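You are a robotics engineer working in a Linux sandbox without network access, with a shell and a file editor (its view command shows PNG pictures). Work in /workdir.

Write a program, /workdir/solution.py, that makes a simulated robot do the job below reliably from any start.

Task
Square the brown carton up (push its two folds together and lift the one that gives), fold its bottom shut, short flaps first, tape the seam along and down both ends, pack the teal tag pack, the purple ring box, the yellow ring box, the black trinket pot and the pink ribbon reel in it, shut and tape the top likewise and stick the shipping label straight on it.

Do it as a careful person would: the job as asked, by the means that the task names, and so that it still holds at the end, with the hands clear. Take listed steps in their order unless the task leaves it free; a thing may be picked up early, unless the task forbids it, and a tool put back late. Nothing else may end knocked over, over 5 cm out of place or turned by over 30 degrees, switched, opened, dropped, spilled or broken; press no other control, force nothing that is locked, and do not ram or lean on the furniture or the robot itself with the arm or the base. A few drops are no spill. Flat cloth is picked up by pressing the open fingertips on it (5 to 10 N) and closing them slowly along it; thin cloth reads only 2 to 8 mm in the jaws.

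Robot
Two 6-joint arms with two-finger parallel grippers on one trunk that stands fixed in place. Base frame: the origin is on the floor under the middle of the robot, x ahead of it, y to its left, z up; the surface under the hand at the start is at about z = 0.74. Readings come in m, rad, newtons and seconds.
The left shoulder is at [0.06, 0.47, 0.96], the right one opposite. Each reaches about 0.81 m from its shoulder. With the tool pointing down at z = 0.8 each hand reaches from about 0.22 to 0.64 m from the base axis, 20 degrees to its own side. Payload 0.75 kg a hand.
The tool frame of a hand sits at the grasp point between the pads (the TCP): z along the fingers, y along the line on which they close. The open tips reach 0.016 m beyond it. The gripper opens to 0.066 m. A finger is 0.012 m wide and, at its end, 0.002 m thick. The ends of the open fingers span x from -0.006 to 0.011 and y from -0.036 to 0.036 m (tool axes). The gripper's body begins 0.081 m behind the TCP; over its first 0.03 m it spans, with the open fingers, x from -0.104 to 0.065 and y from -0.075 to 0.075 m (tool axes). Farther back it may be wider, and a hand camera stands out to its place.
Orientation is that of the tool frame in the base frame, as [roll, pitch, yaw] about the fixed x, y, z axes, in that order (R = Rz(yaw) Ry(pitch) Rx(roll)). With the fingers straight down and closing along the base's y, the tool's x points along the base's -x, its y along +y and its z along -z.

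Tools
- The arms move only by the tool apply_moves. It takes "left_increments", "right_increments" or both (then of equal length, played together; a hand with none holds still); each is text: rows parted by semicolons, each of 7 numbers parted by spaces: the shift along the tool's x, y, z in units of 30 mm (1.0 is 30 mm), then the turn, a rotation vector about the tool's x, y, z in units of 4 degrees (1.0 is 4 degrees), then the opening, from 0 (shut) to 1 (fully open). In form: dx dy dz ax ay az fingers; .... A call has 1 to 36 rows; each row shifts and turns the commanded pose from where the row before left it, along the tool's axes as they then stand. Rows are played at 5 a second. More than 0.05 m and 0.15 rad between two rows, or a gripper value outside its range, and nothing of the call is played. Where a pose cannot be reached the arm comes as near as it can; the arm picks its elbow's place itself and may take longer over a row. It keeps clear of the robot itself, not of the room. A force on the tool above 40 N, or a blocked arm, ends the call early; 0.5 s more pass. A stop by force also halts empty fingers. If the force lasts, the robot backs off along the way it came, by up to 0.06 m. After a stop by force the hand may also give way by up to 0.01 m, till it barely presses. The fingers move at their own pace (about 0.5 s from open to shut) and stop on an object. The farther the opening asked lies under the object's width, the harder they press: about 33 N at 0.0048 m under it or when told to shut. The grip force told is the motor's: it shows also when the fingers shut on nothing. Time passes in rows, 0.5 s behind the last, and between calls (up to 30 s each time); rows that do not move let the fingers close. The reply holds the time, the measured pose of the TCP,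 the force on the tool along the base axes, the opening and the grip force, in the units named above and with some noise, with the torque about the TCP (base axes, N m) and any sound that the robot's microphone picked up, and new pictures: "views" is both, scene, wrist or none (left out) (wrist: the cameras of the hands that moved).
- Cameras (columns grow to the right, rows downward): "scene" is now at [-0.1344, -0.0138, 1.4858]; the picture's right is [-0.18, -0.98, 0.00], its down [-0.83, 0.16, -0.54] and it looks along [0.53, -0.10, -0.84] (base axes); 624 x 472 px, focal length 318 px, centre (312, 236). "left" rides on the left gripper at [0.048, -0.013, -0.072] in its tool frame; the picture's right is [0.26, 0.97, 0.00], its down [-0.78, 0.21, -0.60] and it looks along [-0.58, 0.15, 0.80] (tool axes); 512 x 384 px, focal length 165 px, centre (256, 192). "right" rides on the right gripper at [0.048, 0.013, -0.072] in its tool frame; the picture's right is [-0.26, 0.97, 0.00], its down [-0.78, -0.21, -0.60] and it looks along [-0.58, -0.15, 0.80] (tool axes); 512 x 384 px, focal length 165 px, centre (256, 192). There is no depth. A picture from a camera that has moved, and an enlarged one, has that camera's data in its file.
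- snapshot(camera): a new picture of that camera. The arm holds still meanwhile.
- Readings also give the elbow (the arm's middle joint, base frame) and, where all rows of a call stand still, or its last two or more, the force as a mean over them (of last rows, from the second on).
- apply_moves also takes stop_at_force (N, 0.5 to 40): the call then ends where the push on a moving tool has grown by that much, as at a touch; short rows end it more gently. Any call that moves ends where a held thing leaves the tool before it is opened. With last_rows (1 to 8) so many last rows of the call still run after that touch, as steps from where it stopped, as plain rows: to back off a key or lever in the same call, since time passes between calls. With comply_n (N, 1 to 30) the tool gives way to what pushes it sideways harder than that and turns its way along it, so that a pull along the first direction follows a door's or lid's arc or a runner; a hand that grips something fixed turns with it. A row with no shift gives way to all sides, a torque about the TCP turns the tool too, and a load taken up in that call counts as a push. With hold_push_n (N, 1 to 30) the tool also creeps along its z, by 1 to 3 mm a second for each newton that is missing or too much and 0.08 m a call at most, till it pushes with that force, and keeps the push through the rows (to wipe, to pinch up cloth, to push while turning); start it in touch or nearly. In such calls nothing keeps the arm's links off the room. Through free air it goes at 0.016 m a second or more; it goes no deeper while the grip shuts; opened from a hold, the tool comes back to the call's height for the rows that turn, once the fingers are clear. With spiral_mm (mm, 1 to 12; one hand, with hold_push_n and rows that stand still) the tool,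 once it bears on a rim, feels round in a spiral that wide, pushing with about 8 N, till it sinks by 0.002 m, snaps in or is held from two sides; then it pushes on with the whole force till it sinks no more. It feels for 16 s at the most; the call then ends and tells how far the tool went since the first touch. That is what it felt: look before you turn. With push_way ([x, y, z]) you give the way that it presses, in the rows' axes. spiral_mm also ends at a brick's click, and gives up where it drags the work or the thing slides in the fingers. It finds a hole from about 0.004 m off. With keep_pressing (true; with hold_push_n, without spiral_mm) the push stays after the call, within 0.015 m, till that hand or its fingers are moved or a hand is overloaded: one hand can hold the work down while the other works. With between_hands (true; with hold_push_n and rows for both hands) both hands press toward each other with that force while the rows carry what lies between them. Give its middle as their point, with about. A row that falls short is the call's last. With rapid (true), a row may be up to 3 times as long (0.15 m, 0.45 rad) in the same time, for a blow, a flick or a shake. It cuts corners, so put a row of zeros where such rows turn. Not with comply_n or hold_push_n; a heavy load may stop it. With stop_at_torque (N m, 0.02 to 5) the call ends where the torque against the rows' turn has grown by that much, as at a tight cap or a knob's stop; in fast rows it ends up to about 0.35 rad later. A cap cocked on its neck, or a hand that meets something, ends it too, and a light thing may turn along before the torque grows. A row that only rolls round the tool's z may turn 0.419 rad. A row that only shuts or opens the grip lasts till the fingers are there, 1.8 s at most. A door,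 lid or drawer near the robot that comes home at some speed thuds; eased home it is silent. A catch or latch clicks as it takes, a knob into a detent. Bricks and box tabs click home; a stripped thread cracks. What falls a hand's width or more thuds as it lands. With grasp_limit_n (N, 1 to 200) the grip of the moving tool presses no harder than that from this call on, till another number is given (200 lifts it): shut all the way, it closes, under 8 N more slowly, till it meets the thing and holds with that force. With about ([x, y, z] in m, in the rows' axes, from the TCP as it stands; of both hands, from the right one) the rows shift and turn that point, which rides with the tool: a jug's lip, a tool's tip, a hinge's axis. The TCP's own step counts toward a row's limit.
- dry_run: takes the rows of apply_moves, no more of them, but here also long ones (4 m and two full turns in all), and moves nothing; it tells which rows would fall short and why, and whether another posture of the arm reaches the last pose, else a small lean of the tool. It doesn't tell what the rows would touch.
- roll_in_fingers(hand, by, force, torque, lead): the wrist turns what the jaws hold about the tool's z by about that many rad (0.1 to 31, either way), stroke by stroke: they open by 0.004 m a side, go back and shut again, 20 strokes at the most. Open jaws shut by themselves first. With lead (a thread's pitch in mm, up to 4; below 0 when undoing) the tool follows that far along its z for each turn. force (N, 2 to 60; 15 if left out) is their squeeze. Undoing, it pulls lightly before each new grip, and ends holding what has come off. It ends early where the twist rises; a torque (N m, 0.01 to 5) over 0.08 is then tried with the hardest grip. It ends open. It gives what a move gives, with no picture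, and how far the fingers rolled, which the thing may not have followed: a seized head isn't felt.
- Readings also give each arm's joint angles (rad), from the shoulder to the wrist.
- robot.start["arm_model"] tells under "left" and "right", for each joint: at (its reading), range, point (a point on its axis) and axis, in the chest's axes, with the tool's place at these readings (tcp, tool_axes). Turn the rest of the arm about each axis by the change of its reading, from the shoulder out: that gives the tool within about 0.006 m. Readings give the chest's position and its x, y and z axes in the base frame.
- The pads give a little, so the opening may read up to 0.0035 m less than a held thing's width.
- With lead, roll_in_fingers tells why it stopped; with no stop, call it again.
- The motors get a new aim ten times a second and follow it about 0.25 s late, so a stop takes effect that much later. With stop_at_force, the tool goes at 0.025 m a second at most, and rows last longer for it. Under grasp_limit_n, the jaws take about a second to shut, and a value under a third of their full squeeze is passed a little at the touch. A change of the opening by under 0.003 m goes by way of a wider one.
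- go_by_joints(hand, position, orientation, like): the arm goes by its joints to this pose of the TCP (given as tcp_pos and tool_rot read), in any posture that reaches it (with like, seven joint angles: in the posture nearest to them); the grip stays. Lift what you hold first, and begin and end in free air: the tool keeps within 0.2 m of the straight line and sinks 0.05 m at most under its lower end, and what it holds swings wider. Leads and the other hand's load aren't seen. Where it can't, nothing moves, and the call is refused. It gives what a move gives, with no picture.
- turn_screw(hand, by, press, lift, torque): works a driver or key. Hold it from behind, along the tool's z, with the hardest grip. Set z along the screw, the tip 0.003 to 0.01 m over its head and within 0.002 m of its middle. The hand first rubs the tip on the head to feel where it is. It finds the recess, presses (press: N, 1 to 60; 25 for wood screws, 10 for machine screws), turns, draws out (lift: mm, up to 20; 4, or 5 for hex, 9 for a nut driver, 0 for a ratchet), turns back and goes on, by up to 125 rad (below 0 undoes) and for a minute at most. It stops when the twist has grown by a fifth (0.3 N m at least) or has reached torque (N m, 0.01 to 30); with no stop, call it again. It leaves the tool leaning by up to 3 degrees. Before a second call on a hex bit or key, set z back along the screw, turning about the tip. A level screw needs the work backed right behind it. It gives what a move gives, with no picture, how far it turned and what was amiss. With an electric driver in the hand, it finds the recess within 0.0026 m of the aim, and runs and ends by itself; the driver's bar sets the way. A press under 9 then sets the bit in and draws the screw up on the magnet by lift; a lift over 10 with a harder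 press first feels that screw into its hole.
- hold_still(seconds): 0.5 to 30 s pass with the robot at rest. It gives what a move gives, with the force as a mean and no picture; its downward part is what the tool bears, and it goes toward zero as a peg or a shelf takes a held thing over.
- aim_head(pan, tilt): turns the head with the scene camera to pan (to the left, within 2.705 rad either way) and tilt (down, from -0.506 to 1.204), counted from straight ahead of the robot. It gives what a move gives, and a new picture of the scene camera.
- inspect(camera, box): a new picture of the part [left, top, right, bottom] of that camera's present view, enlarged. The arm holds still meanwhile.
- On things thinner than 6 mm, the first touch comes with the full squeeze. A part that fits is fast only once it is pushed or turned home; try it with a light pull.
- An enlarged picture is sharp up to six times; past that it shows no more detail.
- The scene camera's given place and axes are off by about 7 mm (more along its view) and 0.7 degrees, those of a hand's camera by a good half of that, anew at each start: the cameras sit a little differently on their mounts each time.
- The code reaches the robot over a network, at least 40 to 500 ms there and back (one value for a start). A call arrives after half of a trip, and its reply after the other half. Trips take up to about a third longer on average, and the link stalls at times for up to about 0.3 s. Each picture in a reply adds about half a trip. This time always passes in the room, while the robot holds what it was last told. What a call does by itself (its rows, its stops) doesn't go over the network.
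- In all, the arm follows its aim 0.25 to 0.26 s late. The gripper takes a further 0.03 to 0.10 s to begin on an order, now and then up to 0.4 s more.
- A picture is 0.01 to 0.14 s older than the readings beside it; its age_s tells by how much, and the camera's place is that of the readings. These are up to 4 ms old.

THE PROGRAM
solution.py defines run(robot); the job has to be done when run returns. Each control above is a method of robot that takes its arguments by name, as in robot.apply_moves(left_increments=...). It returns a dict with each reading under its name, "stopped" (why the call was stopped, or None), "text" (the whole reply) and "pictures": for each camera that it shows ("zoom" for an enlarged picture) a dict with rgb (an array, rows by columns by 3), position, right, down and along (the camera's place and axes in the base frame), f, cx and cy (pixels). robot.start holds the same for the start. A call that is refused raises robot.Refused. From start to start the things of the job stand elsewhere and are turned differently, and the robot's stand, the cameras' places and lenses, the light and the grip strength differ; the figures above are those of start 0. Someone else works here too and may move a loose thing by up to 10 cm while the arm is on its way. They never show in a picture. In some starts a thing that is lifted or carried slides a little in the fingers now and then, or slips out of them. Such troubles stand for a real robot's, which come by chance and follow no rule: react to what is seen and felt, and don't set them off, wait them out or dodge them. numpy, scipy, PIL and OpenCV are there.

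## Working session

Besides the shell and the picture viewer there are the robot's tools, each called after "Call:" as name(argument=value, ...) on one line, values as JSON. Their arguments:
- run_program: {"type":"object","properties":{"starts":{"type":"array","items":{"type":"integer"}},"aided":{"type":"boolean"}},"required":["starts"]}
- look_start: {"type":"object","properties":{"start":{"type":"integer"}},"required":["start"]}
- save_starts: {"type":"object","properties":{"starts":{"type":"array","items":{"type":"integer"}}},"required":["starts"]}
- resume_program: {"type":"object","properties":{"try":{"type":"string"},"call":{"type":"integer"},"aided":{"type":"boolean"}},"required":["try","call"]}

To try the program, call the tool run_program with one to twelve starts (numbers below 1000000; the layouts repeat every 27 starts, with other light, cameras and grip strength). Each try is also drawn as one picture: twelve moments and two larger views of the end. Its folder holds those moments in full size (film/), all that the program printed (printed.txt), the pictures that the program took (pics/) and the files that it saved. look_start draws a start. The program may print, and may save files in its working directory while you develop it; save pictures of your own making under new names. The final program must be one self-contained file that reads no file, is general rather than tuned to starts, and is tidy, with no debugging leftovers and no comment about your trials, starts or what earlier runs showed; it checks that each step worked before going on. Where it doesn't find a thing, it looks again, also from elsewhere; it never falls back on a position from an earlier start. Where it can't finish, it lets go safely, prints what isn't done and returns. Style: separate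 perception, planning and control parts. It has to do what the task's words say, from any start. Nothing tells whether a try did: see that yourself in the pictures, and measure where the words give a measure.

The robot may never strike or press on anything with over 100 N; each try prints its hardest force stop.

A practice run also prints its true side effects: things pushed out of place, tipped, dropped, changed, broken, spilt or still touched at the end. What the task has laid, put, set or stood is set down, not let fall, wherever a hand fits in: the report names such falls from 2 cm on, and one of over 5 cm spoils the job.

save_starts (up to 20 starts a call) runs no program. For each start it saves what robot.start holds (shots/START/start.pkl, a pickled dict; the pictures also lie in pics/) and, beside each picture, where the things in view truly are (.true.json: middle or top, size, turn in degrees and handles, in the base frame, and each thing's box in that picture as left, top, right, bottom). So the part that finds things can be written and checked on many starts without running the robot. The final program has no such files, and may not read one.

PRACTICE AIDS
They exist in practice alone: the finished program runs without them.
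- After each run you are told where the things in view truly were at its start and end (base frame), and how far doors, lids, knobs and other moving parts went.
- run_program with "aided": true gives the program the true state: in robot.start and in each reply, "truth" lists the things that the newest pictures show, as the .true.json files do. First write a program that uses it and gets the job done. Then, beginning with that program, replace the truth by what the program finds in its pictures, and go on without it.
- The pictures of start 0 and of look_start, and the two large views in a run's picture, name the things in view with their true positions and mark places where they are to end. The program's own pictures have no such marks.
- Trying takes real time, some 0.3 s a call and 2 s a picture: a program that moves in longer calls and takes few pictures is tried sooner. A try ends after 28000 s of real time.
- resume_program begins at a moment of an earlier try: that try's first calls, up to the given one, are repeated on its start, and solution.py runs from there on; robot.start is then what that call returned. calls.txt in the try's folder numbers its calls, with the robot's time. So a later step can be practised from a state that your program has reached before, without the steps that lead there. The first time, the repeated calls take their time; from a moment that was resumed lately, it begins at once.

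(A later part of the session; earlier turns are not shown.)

Call:
run_program(starts=[57,54,62,66,67,68,69,70,71,72,73,74], aided=true)

```text
start 57: the program ran to its end; ended at 1478 s after 730 calls; force stops 0; side effects: none; picture: runs/094_start57/film.png
truly, at the start (base frame, m): brown carton middle [0.469, -0.17, 0.742], turned -78.0 degrees; teal tag pack middle [0.344, 0.036, 0.76], turned -179.0 degrees; brown carton inside top [0.43, -0.178, 0.818], turned -78.0 degrees; purple ring box middle [0.39, 0.208, 0.768], turned -179.0 degrees; yellow ring box middle [0.29, 0.206, 0.768], turned -179.0 degrees; black trinket pot middle [0.392, 0.121, 0.771], turned -179.0 degrees; pink ribbon reel middle [0.292, 0.119, 0.761], turned -179.0 degrees; shipping label middle [0.584, 0.111, 0.815], turned -96.0 degrees; brown carton left bottom flap middle [0.383, -0.152, 0.748], turned to 0.0 degrees (shut 90.0, open 0.0); brown carton front bottom flap middle [0.387, -0.187, 0.742], turned to 0.0 degrees (shut 90.0, open 0.0); black work board middle [0.342, 0.122, 0.744], turned -179.0 degrees; brown carton back bottom flap middle [0.418, -0.334, 0.751], turned to 0.0 degrees (shut 90.0, open 0.0); brown carton left wall middle [0.461, -0.135, 0.748], turned to 2.0 degrees (shut 90.0, open 0.0); brown carton back wall middle [0.5, -0.316, 0.751], turned to 178.0 degrees (shut 90.0, open 0.0); brown carton left top flap middle [0.54, -0.119, 0.748], turned to 0.0 degrees (shut 90.0, open 0.0); brown carton front top flap middle [0.551, -0.152, 0.742], turned to 0.0 degrees (shut 90.0, open 0.0)
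truly, at the end (base frame, m): brown carton middle [0.386, -0.019, 0.787], turned -6.0 degrees; shipping label middle [0.384, -0.066, 0.835], turned -96.0 degrees; red tape gun middle [0.477, -0.514, 0.769], turned 5.0 degrees; brown carton back wall middle [0.371, -0.172, 0.787], turned to 90.6 degrees (shut 90.0, open 0.0); brown carton back top flap middle [0.375, -0.134, 0.833], turned to 89.9 degrees (shut 90.0, open 0.0)
truly, parts that move: brown carton left bottom flap turns from 90 (shut) to 0 (open) degrees: 0 at the start, -46.3 to 110.8 on the way, 89.7 at the end; brown carton front bottom flap turns from 90 (shut) to 0 (open) degrees: 0 at the start, -69.4 to 90.4 on the way, 90 at the end; brown carton back bottom flap turns from 90 (shut) to 0 (open) degrees: 0 at the start, -95.8 to 90.3 on the way, 90 at the end; brown carton left wall turns from 90 (shut) to 0 (open) degrees: 2 at the start, 2 to 135 on the way, 89.4 at the end; brown carton back wall turns from 90 (shut) to 0 (open) degrees: 178 at the start, 45 to 178 on the way, 90.6 at the end; brown carton left top flap turns from 90 (shut) to 0 (open) degrees: 0 at the start, -55.4 to 115.4 on the way, 89.9 at the end; brown carton front top flap turns from 90 (shut) to 0 (open) degrees: 0 at the start, -99.6 to 90.7 on the way, 90.3 at the end; brown carton back top flap turns from 90 (shut) to 0 (open) degrees: 0 at the start, -97.4 to 90.3 on the way, 89.9 at the end
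ALL DONE

start 54: the program ran to its end; ended at 1260 s after 678 calls; force stops 0; side effects: none; picture: runs/094_start54/film.png
truly, at the start (base frame, m): brown carton middle [0.386, -0.152, 0.742], turned -96.0 degrees; teal tag pack middle [0.49, 0.112, 0.76], turned -90.0 degrees; brown carton inside top [0.346, -0.148, 0.818], turned -96.0 degrees; purple ring box middle [0.319, 0.162, 0.768], turned -90.0 degrees; yellow ring box middle [0.319, 0.062, 0.768], turned -90.0 degrees; black trinket pot middle [0.406, 0.162, 0.771], turned -90.0 degrees; pink ribbon reel middle [0.406, 0.062, 0.761], turned -90.0 degrees; shipping label middle [0.627, 0.111, 0.815], turned -84.0 degrees; brown carton back wall middle [0.37, -0.301, 0.751], turned to 178.0 degrees (shut 90.0, open 0.0); brown carton back bottom flap middle [0.286, -0.292, 0.751], turned to 0.0 degrees (shut 90.0, open 0.0); brown carton left wall middle [0.389, -0.117, 0.748], turned to 2.0 degrees (shut 90.0, open 0.0); brown carton front bottom flap middle [0.302, -0.143, 0.742], turned to 0.0 degrees (shut 90.0, open 0.0); brown carton left bottom flap middle [0.31, -0.109, 0.748], turned to 0.0 degrees (shut 90.0, open 0.0); brown carton back top flap middle [0.453, -0.31, 0.751], turned to 0.0 degrees (shut 90.0, open 0.0); brown carton front top flap middle [0.469, -0.161, 0.742], turned to 0.0 degrees (shut 90.0, open 0.0); brown carton left top flap middle [0.469, -0.126, 0.748], turned to 0.0 degrees (shut 90.0, open 0.0)
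truly, at the end (base frame, m): brown carton middle [0.381, -0.025, 0.787], turned -4.0 degrees; shipping label middle [0.379, -0.072, 0.835], turned -93.0 degrees; red tape gun middle [0.507, -0.55, 0.769], turned -1.0 degrees; brown carton back wall middle [0.377, -0.178, 0.787], turned to 92.6 degrees (shut 90.0, open 0.0); brown carton back top flap middle [0.379, -0.14, 0.833], turned to 90.0 degrees (shut 90.0, open 0.0)
truly, parts that move: brown carton back wall turns from 90 (shut) to 0 (open) degrees: 178 at the start, 45 to 178 on the way, 92.6 at the end; brown carton back bottom flap turns from 90 (shut) to 0 (open) degrees: 0 at the start, -97.1 to 90.3 on the way, 90 at the end; brown carton left wall turns from 90 (shut) to 0 (open) degrees: 2 at the start, 2 to 135 on the way, 87.4 at the end; brown carton front bottom flap turns from 90 (shut) to 0 (open) degrees: 0 at the start, -69.4 to 90.3 on the way, 90 at the end; brown carton left bottom flap turns from 90 (shut) to 0 (open) degrees: 0 at the start, -44.7 to 122.1 on the way, 89.7 at the end; brown carton back top flap turns from 90 (shut) to 0 (open) degrees: 0 at the start, -96.3 to 90.3 on the way, 90 at the end; brown carton front top flap turns from 90 (shut) to 0 (open) degrees: 0 at the start, -103.6 to 90.5 on the way, 90.3 at the end; brown carton left top flap turns from 90 (shut) to 0 (open) degrees: 0 at the start, -55.9 to 117.5 on the way, 90 at the end
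ALL DONE

start 62: the program ran to its end; ended at 1336 s after 720 calls; force stops 0; side effects: none; picture: runs/094_start62/film.png
truly, at the start (base frame, m): brown carton middle [0.396, -0.107, 0.742], turned -109.0 degrees; teal tag pack middle [0.486, 0.209, 0.76], turned -91.0 degrees; brown carton inside top [0.359, -0.094, 0.818], turned -109.0 degrees; purple ring box middle [0.316, 0.263, 0.768], turned -91.0 degrees; yellow ring box middle [0.315, 0.163, 0.768], turned -91.0 degrees; black trinket pot middle [0.403, 0.261, 0.771], turned -91.0 degrees; pink ribbon reel middle [0.402, 0.161, 0.761], turned -91.0 degrees; shipping label middle [0.59, 0.169, 0.815], turned -91.0 degrees; brown carton left bottom flap middle [0.332, -0.047, 0.748], turned to 0.0 degrees (shut 90.0, open 0.0); brown carton front bottom flap middle [0.317, -0.079, 0.742], turned to 0.0 degrees (shut 90.0, open 0.0); brown carton left wall middle [0.408, -0.074, 0.748], turned to 2.0 degrees (shut 90.0, open 0.0); brown carton back bottom flap middle [0.268, -0.221, 0.751], turned to 0.0 degrees (shut 90.0, open 0.0); brown carton back wall middle [0.347, -0.248, 0.751], turned to 178.0 degrees (shut 90.0, open 0.0); brown carton left top flap middle [0.483, -0.1, 0.748], turned to 0.0 degrees (shut 90.0, open 0.0); brown carton front top flap middle [0.475, -0.134, 0.742], turned to 0.0 degrees (shut 90.0, open 0.0); brown carton back top flap middle [0.426, -0.276, 0.751], turned to 0.0 degrees (shut 90.0, open 0.0)
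truly, at the end (base frame, m): brown carton middle [0.389, -0.019, 0.787], turned -2.0 degrees; shipping label middle [0.387, -0.069, 0.835], turned -91.0 degrees; red tape gun middle [0.477, -0.451, 0.769], turned -1.0 degrees; brown carton back wall middle [0.39, -0.173, 0.787], turned to 92.6 degrees (shut 90.0, open 0.0)
truly, parts that move: brown carton left bottom flap turns from 90 (shut) to 0 (open) degrees: 0 at the start, -43.6 to 120 on the way, 89.7 at the end; brown carton front bottom flap turns from 90 (shut) to 0 (open) degrees: 0 at the start, -70.1 to 90.6 on the way, 90 at the end; brown carton left wall turns from 90 (shut) to 0 (open) degrees: 2 at the start, 2 to 135 on the way, 87.4 at the end; brown carton back bottom flap turns from 90 (shut) to 0 (open) degrees: 0 at the start, -95.6 to 90.3 on the way, 90 at the end; brown carton back wall turns from 90 (shut) to 0 (open) degrees: 178 at the start, 45 to 178 on the way, 92.6 at the end; brown carton left top flap turns from 90 (shut) to 0 (open) degrees: 0 at the start, -62.4 to 118 on the way, 89.9 at the end; brown carton front top flap turns from 90 (shut) to 0 (open) degrees: 0 at the start, -100.2 to 90.5 on the way, 90.3 at the end; brown carton back top flap turns from 90 (shut) to 0 (open) degrees: 0 at the start, -95.9 to 90.3 on the way, 89.7 at the end
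ALL DONE

start 66: the program ran to its end; ended at 1358 s after 714 calls; force stops 0; side effects: none; picture: runs/094_start66/film.png
truly, at the start (base frame, m): brown carton middle [0.424, -0.162, 0.742], turned -105.0 degrees; teal tag pack middle [0.49, 0.112, 0.76], turned -90.0 degrees; brown carton inside top [0.385, -0.151, 0.818], turned -105.0 degrees; purple ring box middle [0.319, 0.162, 0.768], turned -90.0 degrees; yellow ring box middle [0.319, 0.062, 0.768], turned -90.0 degrees; black trinket pot middle [0.406, 0.162, 0.771], turned -90.0 degrees; pink ribbon reel middle [0.406, 0.062, 0.761], turned -90.0 degrees; shipping label middle [0.607, 0.096, 0.815], turned -106.0 degrees; brown carton left bottom flap middle [0.356, -0.107, 0.748], turned to 0.0 degrees (shut 90.0, open 0.0); brown carton front bottom flap middle [0.343, -0.14, 0.742], turned to 0.0 degrees (shut 90.0, open 0.0); brown carton left wall middle [0.433, -0.128, 0.748], turned to 2.0 degrees (shut 90.0, open 0.0); black work board middle [0.404, 0.112, 0.744], turned -90.0 degrees; brown carton back bottom flap middle [0.304, -0.284, 0.751], turned to 0.0 degrees (shut 90.0, open 0.0); brown carton back wall middle [0.384, -0.306, 0.751], turned to 178.0 degrees (shut 90.0, open 0.0); brown carton left top flap middle [0.51, -0.149, 0.748], turned to 0.0 degrees (shut 90.0, open 0.0); brown carton front top flap middle [0.505, -0.184, 0.742], turned to 0.0 degrees (shut 90.0, open 0.0)
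truly, at the end (base frame, m): brown carton middle [0.39, -0.025, 0.787], turned -7.0 degrees; shipping label middle [0.387, -0.071, 0.835], turned -96.0 degrees; red tape gun middle [0.477, -0.523, 0.769], turned 1.0 degrees; brown carton back wall middle [0.378, -0.178, 0.787], turned to 92.3 degrees (shut 90.0, open 0.0); brown carton back top flap middle [0.382, -0.141, 0.833], turned to 89.9 degrees (shut 90.0, open 0.0)
truly, parts that move: brown carton left bottom flap turns from 90 (shut) to 0 (open) degrees: 0 at the start, -46 to 122.1 on the way, 89.7 at the end; brown carton front bottom flap turns from 90 (shut) to 0 (open) degrees: 0 at the start, -72.5 to 90.4 on the way, 90 at the end; brown carton left wall turns from 90 (shut) to 0 (open) degrees: 2 at the start, 2 to 135 on the way, 87.7 at the end; brown carton back bottom flap turns from 90 (shut) to 0 (open) degrees: 0 at the start, -95.5 to 90.3 on the way, 90 at the end; brown carton back wall turns from 90 (shut) to 0 (open) degrees: 178 at the start, 45 to 178 on the way, 92.3 at the end; brown carton left top flap turns from 90 (shut) to 0 (open) degrees: 0 at the start, -56.6 to 116.3 on the way, 89.9 at the end; brown carton front top flap turns from 90 (shut) to 0 (open) degrees: 0 at the start, -102.3 to 90.5 on the way, 90.3 at the end; brown carton back top flap turns from 90 (shut) to 0 (open) degrees: 0 at the start, -99.9 to 90.3 on the way, 89.9 at the end
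ALL DONE

start 67: the program ran to its end; ended at 1326 s after 663 calls; force stops 0; side effects: none; picture: runs/094_start67/film.png
truly, at the start (base frame, m): brown carton middle [0.471, -0.209, 0.742], turned -88.0 degrees; teal tag pack middle [0.49, 0.112, 0.76], turned -90.0 degrees; brown carton inside top [0.432, -0.21, 0.818], turned -88.0 degrees; purple ring box middle [0.319, 0.162, 0.768], turned -90.0 degrees; yellow ring box middle [0.319, 0.062, 0.768], turned -90.0 degrees; black trinket pot middle [0.406, 0.162, 0.771], turned -90.0 degrees; pink ribbon reel middle [0.406, 0.062, 0.761], turned -90.0 degrees; shipping label middle [0.618, 0.087, 0.815], turned -90.0 degrees; brown carton left bottom flap middle [0.39, -0.176, 0.748], turned to 0.0 degrees (shut 90.0, open 0.0); brown carton front bottom flap middle [0.387, -0.211, 0.742], turned to 0.0 degrees (shut 90.0, open 0.0); brown carton left wall middle [0.47, -0.174, 0.748], turned to 2.0 degrees (shut 90.0, open 0.0); black work board middle [0.404, 0.112, 0.744], turned -90.0 degrees; brown carton left top flap middle [0.55, -0.171, 0.748], turned to 0.0 degrees (shut 90.0, open 0.0); brown carton back bottom flap middle [0.392, -0.361, 0.751], turned to 0.0 degrees (shut 90.0, open 0.0); brown carton front top flap middle [0.555, -0.206, 0.742], turned to 0.0 degrees (shut 90.0, open 0.0); brown carton back wall middle [0.476, -0.359, 0.751], turned to 178.0 degrees (shut 90.0, open 0.0)
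truly, at the end (base frame, m): brown carton middle [0.391, -0.021, 0.787], turned -6.0 degrees; shipping label middle [0.389, -0.067, 0.835], turned -95.0 degrees; red tape gun middle [0.474, -0.543, 0.769], turned -3.0 degrees; brown carton back wall middle [0.381, -0.174, 0.787], turned to 92.4 degrees (shut 90.0, open 0.0)
truly, parts that move: brown carton left bottom flap turns from 90 (shut) to 0 (open) degrees: 0 at the start, -46.9 to 120.1 on the way, 89.7 at the end; brown carton front bottom flap turns from 90 (shut) to 0 (open) degrees: 0 at the start, -70.2 to 90.5 on the way, 90 at the end; brown carton left wall turns from 90 (shut) to 0 (open) degrees: 2 at the start, 2 to 135 on the way, 87.6 at the end; brown carton left top flap turns from 90 (shut) to 0 (open) degrees: 0 at the start, -63.3 to 118.7 on the way, 90 at the end; brown carton back bottom flap turns from 90 (shut) to 0 (open) degrees: 0 at the start, -93.7 to 90.3 on the way, 90 at the end; brown carton front top flap turns from 90 (shut) to 0 (open) degrees: 0 at the start, -98.5 to 90.5 on the way, 90.3 at the end; brown carton back wall turns from 90 (shut) to 0 (open) degrees: 178 at the start, 45 to 178 on the way, 92.4 at the end; brown carton back top flap turns from 90 (shut) to 0 (open) degrees: 0 at the start, -97.2 to 90.3 on the way, 90 at the end
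ALL DONE

start 68: the program ran to its end; ended at 1268 s after 691 calls; force stops 0; side effects: none; picture: runs/094_start68/film.png
truly, at the start (base frame, m): brown carton middle [0.387, -0.185, 0.742], turned -93.0 degrees; teal tag pack middle [0.354, 0.259, 0.76], turned 0.0 degrees; brown carton inside top [0.347, -0.183, 0.818], turned -93.0 degrees; purple ring box middle [0.304, 0.088, 0.768], turned 0.0 degrees; yellow ring box middle [0.404, 0.088, 0.768], turned 0.0 degrees; black trinket pot middle [0.304, 0.175, 0.771], turned 0.0 degrees; pink ribbon reel middle [0.404, 0.175, 0.761], turned 0.0 degrees; shipping label middle [0.618, 0.087, 0.815], turned -90.0 degrees; black work board middle [0.354, 0.173, 0.744], turned 0.0 degrees; brown carton left bottom flap middle [0.309, -0.145, 0.748], turned to 0.0 degrees (shut 90.0, open 0.0); brown carton front bottom flap middle [0.303, -0.18, 0.742], turned to 0.0 degrees (shut 90.0, open 0.0); brown carton left wall middle [0.389, -0.15, 0.748], turned to 2.0 degrees (shut 90.0, open 0.0); brown carton back bottom flap middle [0.295, -0.33, 0.751], turned to 0.0 degrees (shut 90.0, open 0.0); brown carton left top flap middle [0.469, -0.154, 0.748], turned to 0.0 degrees (shut 90.0, open 0.0); brown carton back wall middle [0.379, -0.335, 0.751], turned to 178.0 degrees (shut 90.0, open 0.0); brown carton front top flap middle [0.471, -0.19, 0.742], turned to 0.0 degrees (shut 90.0, open 0.0)
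truly, at the end (base frame, m): brown carton middle [0.387, -0.023, 0.787], turned -6.0 degrees; shipping label middle [0.383, -0.07, 0.835], turned -96.0 degrees; red tape gun middle [0.481, -0.549, 0.769], turned -2.0 degrees; brown carton back wall middle [0.379, -0.176, 0.787], turned to 92.6 degrees (shut 90.0, open 0.0); brown carton back top flap middle [0.382, -0.138, 0.833], turned to 90.0 degrees (shut 90.0, open 0.0)
truly, parts that move: brown carton left bottom flap turns from 90 (shut) to 0 (open) degrees: 0 at the start, -46.1 to 120.3 on the way, 89.7 at the end; brown carton front bottom flap turns from 90 (shut) to 0 (open) degrees: 0 at the start, -67.6 to 90.6 on the way, 90 at the end; brown carton left wall turns from 90 (shut) to 0 (open) degrees: 2 at the start, 2 to 135 on the way, 87.4 at the end; brown carton back bottom flap turns from 90 (shut) to 0 (open) degrees: 0 at the start, -97.6 to 90.3 on the way, 90 at the end; brown carton left top flap turns from 90 (shut) to 0 (open) degrees: 0 at the start, -54.6 to 117.7 on the way, 90 at the end; brown carton back wall turns from 90 (shut) to 0 (open) degrees: 178 at the start, 45 to 178 on the way, 92.6 at the end; brown carton front top flap turns from 90 (shut) to 0 (open) degrees: 0 at the start, -100.7 to 90.4 on the way, 90.3 at the end; brown carton back top flap turns from 90 (shut) to 0 (open) degrees: 0 at the start, -99.7 to 90.3 on the way, 90 at the end
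ALL DONE

start 69: the program ran to its end; ended at 1444 s after 675 calls; force stops 0; side effects: tee teal was pushed out of place; picture: runs/094_start69/film.png
truly, at the start (base frame, m): brown carton middle [0.431, -0.104, 0.742], turned -87.0 degrees; teal tag pack middle [0.35, 0.246, 0.76], turned 8.0 degrees; brown carton inside top [0.391, -0.106, 0.818], turned -87.0 degrees; purple ring box middle [0.325, 0.07, 0.768], turned 8.0 degrees; yellow ring box middle [0.424, 0.084, 0.768], turned 8.0 degrees; black trinket pot middle [0.312, 0.156, 0.771], turned 8.0 degrees; pink ribbon reel middle [0.411, 0.17, 0.761], turned 8.0 degrees; shipping label middle [0.643, 0.087, 0.815], turned -90.0 degrees; black work board middle [0.362, 0.161, 0.744], turned 8.0 degrees; brown carton left bottom flap middle [0.35, -0.073, 0.748], turned to 0.0 degrees (shut 90.0, open 0.0); brown carton front bottom flap middle [0.347, -0.108, 0.742], turned to 0.0 degrees (shut 90.0, open 0.0); brown carton left wall middle [0.429, -0.069, 0.748], turned to 2.0 degrees (shut 90.0, open 0.0); brown carton back bottom flap middle [0.354, -0.258, 0.751], turned to 0.0 degrees (shut 90.0, open 0.0); brown carton back wall middle [0.438, -0.254, 0.751], turned to 178.0 degrees (shut 90.0, open 0.0); brown carton left top flap middle [0.509, -0.066, 0.748], turned to 0.0 degrees (shut 90.0, open 0.0); brown carton front top flap middle [0.515, -0.101, 0.742], turned to 0.0 degrees (shut 90.0, open 0.0)
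truly, at the end (base frame, m): brown carton middle [0.386, -0.013, 0.787], turned -8.0 degrees; shipping label middle [0.381, -0.059, 0.835], turned -97.0 degrees; red tape gun middle [0.472, -0.525, 0.769], turned 3.0 degrees; brown carton back wall middle [0.372, -0.166, 0.787], turned to 92.6 degrees (shut 90.0, open 0.0)
truly, parts that move: brown carton left bottom flap turns from 90 (shut) to 0 (open) degrees: 0 at the start, -46.3 to 122.4 on the way, 89.7 at the end; brown carton front bottom flap turns from 90 (shut) to 0 (open) degrees: 0 at the start, -67.2 to 90.7 on the way, 90 at the end; brown carton left wall turns from 90 (shut) to 0 (open) degrees: 2 at the start, 2 to 135 on the way, 87.4 at the end; brown carton back bottom flap turns from 90 (shut) to 0 (open) degrees: 0 at the start, -97.6 to 90.4 on the way, 90 at the end; brown carton back wall turns from 90 (shut) to 0 (open) degrees: 178 at the start, 45 to 178 on the way, 92.6 at the end; brown carton left top flap turns from 90 (shut) to 0 (open) degrees: 0 at the start, -61.9 to 117.7 on the way, 89.9 at the end; brown carton front top flap turns from 90 (shut) to 0 (open) degrees: 0 at the start, -98.5 to 90.3 on the way, 90.2 at the end; brown carton back top flap turns from 90 (shut) to 0 (open) degrees: 0 at the start, -100.6 to 90.3 on the way, 89.9 at the end
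ALL DONE

start 70: the program ran to its end; ended at 1390 s after 755 calls; force stops 0; side effects: none; picture: runs/094_start70/film.png
truly, at the start (base frame, m): brown carton middle [0.454, -0.202, 0.742], turned -97.0 degrees; teal tag pack middle [0.49, 0.112, 0.76], turned -90.0 degrees; brown carton inside top [0.415, -0.197, 0.818], turned -97.0 degrees; purple ring box middle [0.319, 0.162, 0.768], turned -90.0 degrees; yellow ring box middle [0.319, 0.062, 0.768], turned -90.0 degrees; black trinket pot middle [0.406, 0.162, 0.771], turned -90.0 degrees; pink ribbon reel middle [0.406, 0.062, 0.761], turned -90.0 degrees; shipping label middle [0.64, 0.119, 0.815], turned -99.0 degrees; brown carton left bottom flap middle [0.379, -0.157, 0.748], turned to 0.0 degrees (shut 90.0, open 0.0); brown carton front bottom flap middle [0.371, -0.192, 0.742], turned to 0.0 degrees (shut 90.0, open 0.0); brown carton left wall middle [0.458, -0.167, 0.748], turned to 2.0 degrees (shut 90.0, open 0.0); brown carton back bottom flap middle [0.353, -0.34, 0.751], turned to 0.0 degrees (shut 90.0, open 0.0); black work board middle [0.404, 0.112, 0.744], turned -90.0 degrees; brown carton back wall middle [0.436, -0.351, 0.751], turned to 178.0 degrees (shut 90.0, open 0.0); brown carton left top flap middle [0.538, -0.177, 0.748], turned to 0.0 degrees (shut 90.0, open 0.0); brown carton front top flap middle [0.537, -0.212, 0.742], turned to 0.0 degrees (shut 90.0, open 0.0)
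truly, at the end (base frame, m): brown carton middle [0.398, -0.024, 0.787], turned -5.0 degrees; shipping label middle [0.394, -0.07, 0.835], turned -95.0 degrees; red tape gun middle [0.474, -0.539, 0.769], turned -7.0 degrees; brown carton back wall middle [0.39, -0.177, 0.787], turned to 92.5 degrees (shut 90.0, open 0.0)
truly, parts that move: brown carton left bottom flap turns from 90 (shut) to 0 (open) degrees: 0 at the start, -45 to 122 on the way, 89.7 at the end; brown carton front bottom flap turns from 90 (shut) to 0 (open) degrees: 0 at the start, -69.4 to 90.7 on the way, 90 at the end; brown carton left wall turns from 90 (shut) to 0 (open) degrees: 2 at the start, 2 to 135 on the way, 87.5 at the end; brown carton back bottom flap turns from 90 (shut) to 0 (open) degrees: 0 at the start, -97.2 to 90.3 on the way, 90 at the end; brown carton back wall turns from 90 (shut) to 0 (open) degrees: 178 at the start, 45 to 178 on the way, 92.5 at the end; brown carton left top flap turns from 90 (shut) to 0 (open) degrees: 0 at the start, -63 to 121.8 on the way, 90 at the end; brown carton front top flap turns from 90 (shut) to 0 (open) degrees: 0 at the start, -103.3 to 90.3 on the way, 90.3 at the end; brown carton back top flap turns from 90 (shut) to 0 (open) degrees: 0 at the start, -98 to 90.3 on the way, 89.7 at the end
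ALL DONE

start 71: the program ran to its end; ended at 673 s after 337 calls; force stops 0; side effects: none; picture: runs/094_start71/film.png
truly, at the start (base frame, m): brown carton middle [0.442, -0.241, 0.742], turned -87.0 degrees; teal tag pack middle [0.49, 0.062, 0.76], turned -90.0 degrees; brown carton inside top [0.402, -0.243, 0.818], turned -87.0 degrees; purple ring box middle [0.319, 0.112, 0.768], turned -90.0 degrees; yellow ring box middle [0.319, 0.012, 0.768], turned -90.0 degrees; black trinket pot middle [0.406, 0.112, 0.771], turned -90.0 degrees; pink ribbon reel middle [0.406, 0.012, 0.761], turned -90.0 degrees; shipping label middle [0.609, 0.048, 0.815], turned -71.0 degrees; black work board middle [0.404, 0.062, 0.744], turned -90.0 degrees; brown carton left bottom flap middle [0.36, -0.21, 0.748], turned to 0.0 degrees (shut 90.0, open 0.0); brown carton front bottom flap middle [0.358, -0.245, 0.742], turned to 0.0 degrees (shut 90.0, open 0.0); brown carton left wall middle [0.44, -0.206, 0.748], turned to 2.0 degrees (shut 90.0, open 0.0); brown carton back bottom flap middle [0.365, -0.395, 0.751], turned to 0.0 degrees (shut 90.0, open 0.0); yellow t-shirt middle [0.586, 0.25, 0.773]; label feeder middle [0.634, 0.056, 0.777], turned -71.0 degrees; brown carton left top flap middle [0.52, -0.203, 0.748], turned to 0.0 degrees (shut 90.0, open 0.0)
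truly, at the end (base frame, m): brown carton middle [0.362, -0.245, 0.787], turned 0.0 degrees; teal tag pack middle [0.5, 0.034, 0.76], turned -89.0 degrees; brown carton inside top [0.361, -0.322, 0.748], turned 0.0 degrees; purple ring box middle [0.319, 0.112, 0.768], turned -90.0 degrees; yellow ring box middle [0.319, 0.012, 0.768], turned -90.0 degrees; black trinket pot middle [0.406, 0.112, 0.771], turned -90.0 degrees; pink ribbon reel middle [0.406, 0.012, 0.761], turned -90.0 degrees; shipping label middle [0.609, 0.048, 0.815], turned -71.0 degrees; brown carton back top flap middle [0.367, -0.43, 0.855], turned to -55.9 degrees (shut 90.0, open 0.0); brown carton left top flap middle [0.235, -0.322, 0.864], turned to -26.9 degrees (shut 90.0, open 0.0); brown carton back wall middle [0.367, -0.399, 0.788], turned to 92.5 degrees (shut 90.0, open 0.0); brown carton left wall middle [0.253, -0.322, 0.788], turned to 87.5 degrees (shut 90.0, open 0.0); brown carton left bottom flap middle [0.291, -0.321, 0.746], turned to 89.8 degrees (shut 90.0, open 0.0); brown carton back bottom flap middle [0.367, -0.361, 0.742], turned to 89.7 degrees (shut 90.0, open 0.0); brown carton front top flap middle [0.362, -0.214, 0.855], turned to -55.1 degrees (shut 90.0, open 0.0); brown carton right top flap middle [0.498, -0.321, 0.861], turned to -34.5 degrees (shut 90.0, open 0.0)
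truly, parts that move: brown carton left bottom flap turns from 90 (shut) to 0 (open) degrees: 0 at the start, -45.2 to 120.3 on the way, 89.8 at the end; brown carton front bottom flap turns from 90 (shut) to 0 (open) degrees: 0 at the start, -65.7 to 90.5 on the way, 90.1 at the end; brown carton left wall turns from 90 (shut) to 0 (open) degrees: 2 at the start, 2 to 135 on the way, 87.5 at the end; brown carton back bottom flap turns from 90 (shut) to 0 (open) degrees: 0 at the start, -98.9 to 90.3 on the way, 89.7 at the end; brown carton left top flap turns from 90 (shut) to 0 (open) degrees: 0 at the start, -55.8 to 0 on the way, -26.9 at the end; brown carton front top flap turns from 90 (shut) to 0 (open) degrees: 0 at the start, -100.2 to 8.6 on the way, -55.1 at the end; brown carton back wall turns from 90 (shut) to 0 (open) degrees: 178 at the start, 45 to 178 on the way, 92.5 at the end; brown carton back top flap turns from 90 (shut) to 0 (open) degrees: 0 at the start, -101.5 to 3.1 on the way, -55.9 at the end
NOT DONE: halted in step 6

start 72: the program ran to its end; ended at 1318 s after 667 calls; force stops 0; side effects: none; picture: runs/094_start72/film.png
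truly, at the start (base frame, m): brown carton middle [0.427, -0.148, 0.742], turned -92.0 degrees; teal tag pack middle [0.484, 0.114, 0.76], turned -89.0 degrees; brown carton inside top [0.388, -0.147, 0.818], turned -92.0 degrees; purple ring box middle [0.312, 0.161, 0.768], turned -89.0 degrees; yellow ring box middle [0.314, 0.061, 0.768], turned -89.0 degrees; black trinket pot middle [0.399, 0.162, 0.771], turned -89.0 degrees; pink ribbon reel middle [0.401, 0.062, 0.761], turned -89.0 degrees; shipping label middle [0.649, 0.077, 0.815], turned -84.0 degrees; black work board middle [0.398, 0.112, 0.744], turned -89.0 degrees; brown carton left bottom flap middle [0.349, -0.11, 0.748], turned to 0.0 degrees (shut 90.0, open 0.0); brown carton front bottom flap middle [0.344, -0.145, 0.742], turned to 0.0 degrees (shut 90.0, open 0.0); brown carton left wall middle [0.429, -0.113, 0.748], turned to 2.0 degrees (shut 90.0, open 0.0); yellow t-shirt middle [0.586, 0.299, 0.773]; brown carton back bottom flap middle [0.337, -0.295, 0.751], turned to 0.0 degrees (shut 90.0, open 0.0); brown carton back wall middle [0.421, -0.298, 0.751], turned to 178.0 degrees (shut 90.0, open 0.0); brown carton left top flap middle [0.509, -0.117, 0.748], turned to 0.0 degrees (shut 90.0, open 0.0)
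truly, at the end (base frame, m): brown carton middle [0.39, -0.02, 0.787], turned -6.0 degrees; shipping label middle [0.389, -0.067, 0.835], turned -95.0 degrees; red tape gun middle [0.48, -0.534, 0.769], turned -3.0 degrees; brown carton back wall middle [0.381, -0.173, 0.787], turned to 92.6 degrees (shut 90.0, open 0.0)
truly, parts that move: brown carton left bottom flap turns from 90 (shut) to 0 (open) degrees: 0 at the start, -48.2 to 116.8 on the way, 89.7 at the end; brown carton front bottom flap turns from 90 (shut) to 0 (open) degrees: 0 at the start, -65.5 to 90.6 on the way, 90 at the end; brown carton left wall turns from 90 (shut) to 0 (open) degrees: 2 at the start, 2 to 135 on the way, 87.4 at the end; brown carton back bottom flap turns from 90 (shut) to 0 (open) degrees: 0 at the start, -99.4 to 90.3 on the way, 90 at the end; brown carton back wall turns from 90 (shut) to 0 (open) degrees: 178 at the start, 45 to 178 on the way, 92.6 at the end; brown carton left top flap turns from 90 (shut) to 0 (open) degrees: 0 at the start, -60.8 to 116.7 on the way, 89.9 at the end; brown carton front top flap turns from 90 (shut) to 0 (open) degrees: 0 at the start, -100.6 to 90.4 on the way, 90.2 at the end; brown carton back top flap turns from 90 (shut) to 0 (open) degrees: 0 at the start, -100.6 to 90.3 on the way, 89.9 at the end
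ALL DONE

start 73: the program ran to its end; ended at 1516 s after 693 calls; force stops 0; side effects: none; picture: runs/094_start73/film.png
truly, at the start (base frame, m): brown carton middle [0.442, -0.047, 0.742], turned -119.0 degrees; teal tag pack middle [0.498, 0.207, 0.76], turned -91.0 degrees; brown carton inside top [0.407, -0.028, 0.818], turned -119.0 degrees; purple ring box middle [0.328, 0.261, 0.768], turned -91.0 degrees; yellow ring box middle [0.326, 0.161, 0.768], turned -91.0 degrees; black trinket pot middle [0.415, 0.259, 0.771], turned -91.0 degrees; pink ribbon reel middle [0.413, 0.159, 0.761], turned -91.0 degrees; shipping label middle [0.616, 0.187, 0.815], turned -70.0 degrees; black work board middle [0.412, 0.209, 0.744], turned -91.0 degrees; brown carton back bottom flap middle [0.297, -0.138, 0.751], turned to 0.0 degrees (shut 90.0, open 0.0); yellow t-shirt middle [0.586, 0.399, 0.773]; brown carton back wall middle [0.37, -0.179, 0.751], turned to 178.0 degrees (shut 90.0, open 0.0); brown carton front bottom flap middle [0.368, -0.007, 0.742], turned to 0.0 degrees (shut 90.0, open 0.0); brown carton left bottom flap middle [0.389, 0.022, 0.748], turned to 0.0 degrees (shut 90.0, open 0.0); label feeder middle [0.641, 0.196, 0.777], turned -70.0 degrees; brown carton left wall middle [0.459, -0.016, 0.748], turned to 2.0 degrees (shut 90.0, open 0.0)
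truly, at the end (base frame, m): brown carton middle [0.383, -0.022, 0.787], turned -6.0 degrees; shipping label middle [0.379, -0.07, 0.835], turned -97.0 degrees; red tape gun middle [0.482, -0.436, 0.769], turned -1.0 degrees; brown carton back wall middle [0.373, -0.175, 0.787], turned to 92.6 degrees (shut 90.0, open 0.0)
truly, parts that move: brown carton back bottom flap turns from 90 (shut) to 0 (open) degrees: 0 at the start, -98 to 90.4 on the way, 90 at the end; brown carton back wall turns from 90 (shut) to 0 (open) degrees: 178 at the start, 45 to 178 on the way, 92.6 at the end; brown carton front bottom flap turns from 90 (shut) to 0 (open) degrees: 0 at the start, -67.8 to 90.6 on the way, 90 at the end; brown carton left bottom flap turns from 90 (shut) to 0 (open) degrees: 0 at the start, -45.2 to 121.3 on the way, 89.7 at the end; brown carton left wall turns from 90 (shut) to 0 (open) degrees: 2 at the start, 2 to 135 on the way, 87.4 at the end; brown carton back top flap turns from 90 (shut) to 0 (open) degrees: 0 at the start, -99.9 to 90.3 on the way, 90 at the end; brown carton front top flap turns from 90 (shut) to 0 (open) degrees: 0 at the start, -102.3 to 90.3 on the way, 90.3 at the end; brown carton left top flap turns from 90 (shut) to 0 (open) degrees: 0 at the start, -57.9 to 119.8 on the way, 90 at the end
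ALL DONE

start 74: the program ran to its end; ended at 1433 s after 674 calls; force stops 0; side effects: none; picture: runs/094_start74/film.png
truly, at the start (base frame, m): brown carton middle [0.426, -0.204, 0.742], turned -84.0 degrees; teal tag pack middle [0.357, 0.171, 0.76], turned 0.0 degrees; brown carton inside top [0.386, -0.208, 0.818], turned -84.0 degrees; purple ring box middle [0.308, 0.0, 0.768], turned 0.0 degrees; yellow ring box middle [0.408, 0.0, 0.768], turned 0.0 degrees; black trinket pot middle [0.308, 0.087, 0.771], turned 0.0 degrees; pink ribbon reel middle [0.408, 0.087, 0.761], turned 0.0 degrees; shipping label middle [0.589, 0.022, 0.815], turned -64.0 degrees; black work board middle [0.358, 0.085, 0.744], turned 0.0 degrees; brown carton back bottom flap middle [0.358, -0.362, 0.751], turned to 0.0 degrees (shut 90.0, open 0.0); brown carton back wall middle [0.441, -0.353, 0.751], turned to 178.0 degrees (shut 90.0, open 0.0); brown carton front bottom flap middle [0.342, -0.212, 0.742], turned to 0.0 degrees (shut 90.0, open 0.0); brown carton left bottom flap middle [0.343, -0.177, 0.748], turned to 0.0 degrees (shut 90.0, open 0.0); brown carton left wall middle [0.422, -0.169, 0.748], turned to 2.0 degrees (shut 90.0, open 0.0); label feeder middle [0.612, 0.033, 0.777], turned -64.0 degrees; brown carton back top flap middle [0.525, -0.344, 0.751], turned to 0.0 degrees (shut 90.0, open 0.0)
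truly, at the end (base frame, m): brown carton middle [0.39, -0.062, 0.787], turned -5.0 degrees; shipping label middle [0.389, -0.108, 0.835], turned -95.0 degrees; red tape gun middle [0.472, -0.588, 0.769], turned 5.0 degrees; brown carton back wall middle [0.383, -0.215, 0.787], turned to 92.5 degrees (shut 90.0, open 0.0); brown carton back top flap middle [0.386, -0.177, 0.833], turned to 89.9 degrees (shut 90.0, open 0.0); brown carton left top flap middle [0.313, -0.131, 0.829], turned to 90.0 degrees (shut 90.0, open 0.0)
truly, parts that move: brown carton back bottom flap turns from 90 (shut) to 0 (open) degrees: 0 at the start, -100.3 to 90.3 on the way, 90 at the end; brown carton back wall turns from 90 (shut) to 0 (open) degrees: 178 at the start, 45 to 178 on the way, 92.5 at the end; brown carton front bottom flap turns from 90 (shut) to 0 (open) degrees: 0 at the start, -66.6 to 90.7 on the way, 90 at the end; brown carton left bottom flap turns from 90 (shut) to 0 (open) degrees: 0 at the start, -47.9 to 117.5 on the way, 89.7 at the end; brown carton left wall turns from 90 (shut) to 0 (open) degrees: 2 at the start, 2 to 135 on the way, 87.5 at the end; brown carton back top flap turns from 90 (shut) to 0 (open) degrees: 0 at the start, -100.1 to 90.3 on the way, 89.9 at the end; brown carton left top flap turns from 90 (shut) to 0 (open) degrees: 0 at the start, -47.8 to 121.6 on the way, 90 at the end; brown carton front top flap turns from 90 (shut) to 0 (open) degrees: 0 at the start, -98.9 to 90.5 on the way, 90.3 at the end
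ALL DONE
```

```bash
cd /workdir && cat > ov <<'E'
#!/bin/bash
for f in runs/$1_start*/log.txt; do echo "$f $(grep '== step' $f|tail -1)"; grep -E "^(Trying|Withdraw|The t|NOT)|BACK|ASTRAY|MISS|heard|stow" $f|grep -v -E "TEXT|snap"|cut -c1-${2:-170}|uniq -c; done
E
chmod +x ov; ./ov 094
```

```text
runs/094_start54/log.txt == step 14 call 676 t 1256 end
      1 Trying again, as the black trinket pot is no longer where it was seen.
      1   MISS left 0.019 [ 0.302  -0.0904  0.9255] [ 0.3077 -0.0777  0.9121]
runs/094_start57/log.txt == step 14 call 728 t 1475 end
      1 Trying again, as a flap is not in the fingers.
      1 Trying again, as the far end is out of the tape gun's reach.
runs/094_start62/log.txt == step 14 call 718 t 1331 end
      1   MISS left 0.022 [ 0.306  -0.0881  0.9255] [ 0.3149 -0.0748  0.9109]
runs/094_start66/log.txt == step 14 call 712 t 1354 end
      1 Trying again, as the purple ring box is no longer where it was seen.
      1   MISS left 0.021 [ 0.3063 -0.0895  0.9255] [ 0.3115 -0.0778  0.9091]
runs/094_start67/log.txt == step 14 call 661 t 1321 end
runs/094_start68/log.txt == step 14 call 689 t 1263 end
      1   MISS left 0.022 [ 0.3029 -0.0899  0.9255] [ 0.3127 -0.0761  0.9119]
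runs/094_start69/log.txt == step 14 call 673 t 1440 end
      1   #239 heard: thud
      1   ASTRAY #239 range(36, 60) {'right': (array([-0.33, -0.18,  2.57,  2.38,  0.34,  0.4 ]), array([-0.32, -0.16,  2.57,  2.42,  0.36,  0.39]), array([ 0.429, -0.544,  0.935
      1 Trying again, as a move ended early: stopped in row 24 (right hand): the held thing left the tool; the commanded pose is now the measured one.
      1   stow 0.192 165 None
      1   stow 0.008 1 {'name': 'red tape gun', 'centre': [0.473, -0.526, 0.769], 'size': [0.307, 0.125, 0.058], 'yaw': 5.0, 'tilt': 0, 'foot_top_z': [0.74, 0.798], 'handles': [[
runs/094_start70/log.txt == step 14 call 753 t 1385 end
      2 Trying again, as a flap is not in the fingers.
      1 Trying again, as the right flap does not go down.
      1   MISS left 0.023 [ 0.3062 -0.0876  0.9255] [ 0.3159 -0.0739  0.9097]
runs/094_start71/log.txt == step 6 call 337 t 673 end
      1 Trying again, as the teal tag pack is no longer where it was seen.
      4 Trying again, as the left hand cannot reach [0.5   0.032 0.87 ] pointing [ 0.   -0.29 -0.96].
      1 NOT DONE: halted in step 6
runs/094_start72/log.txt == step 14 call 665 t 1312 end
      1   MISS left 0.021 [ 0.4225 -0.0883  0.8064] [ 0.411  -0.0845  0.7897]
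      1   MISS left 0.02 [ 0.3012 -0.0878  0.9255] [ 0.3127 -0.0753  0.9147]
runs/094_start73/log.txt == step 14 call 691 t 1509 end
      1   MISS left 0.023 [ 0.2998 -0.0882  0.9255] [ 0.3103 -0.0733  0.9111]
runs/094_start74/log.txt == step 14 call 672 t 1429 end
      1   MISS left 0.018 [ 0.3047 -0.1265  0.9255] [ 0.3085 -0.1152  0.9115]
```

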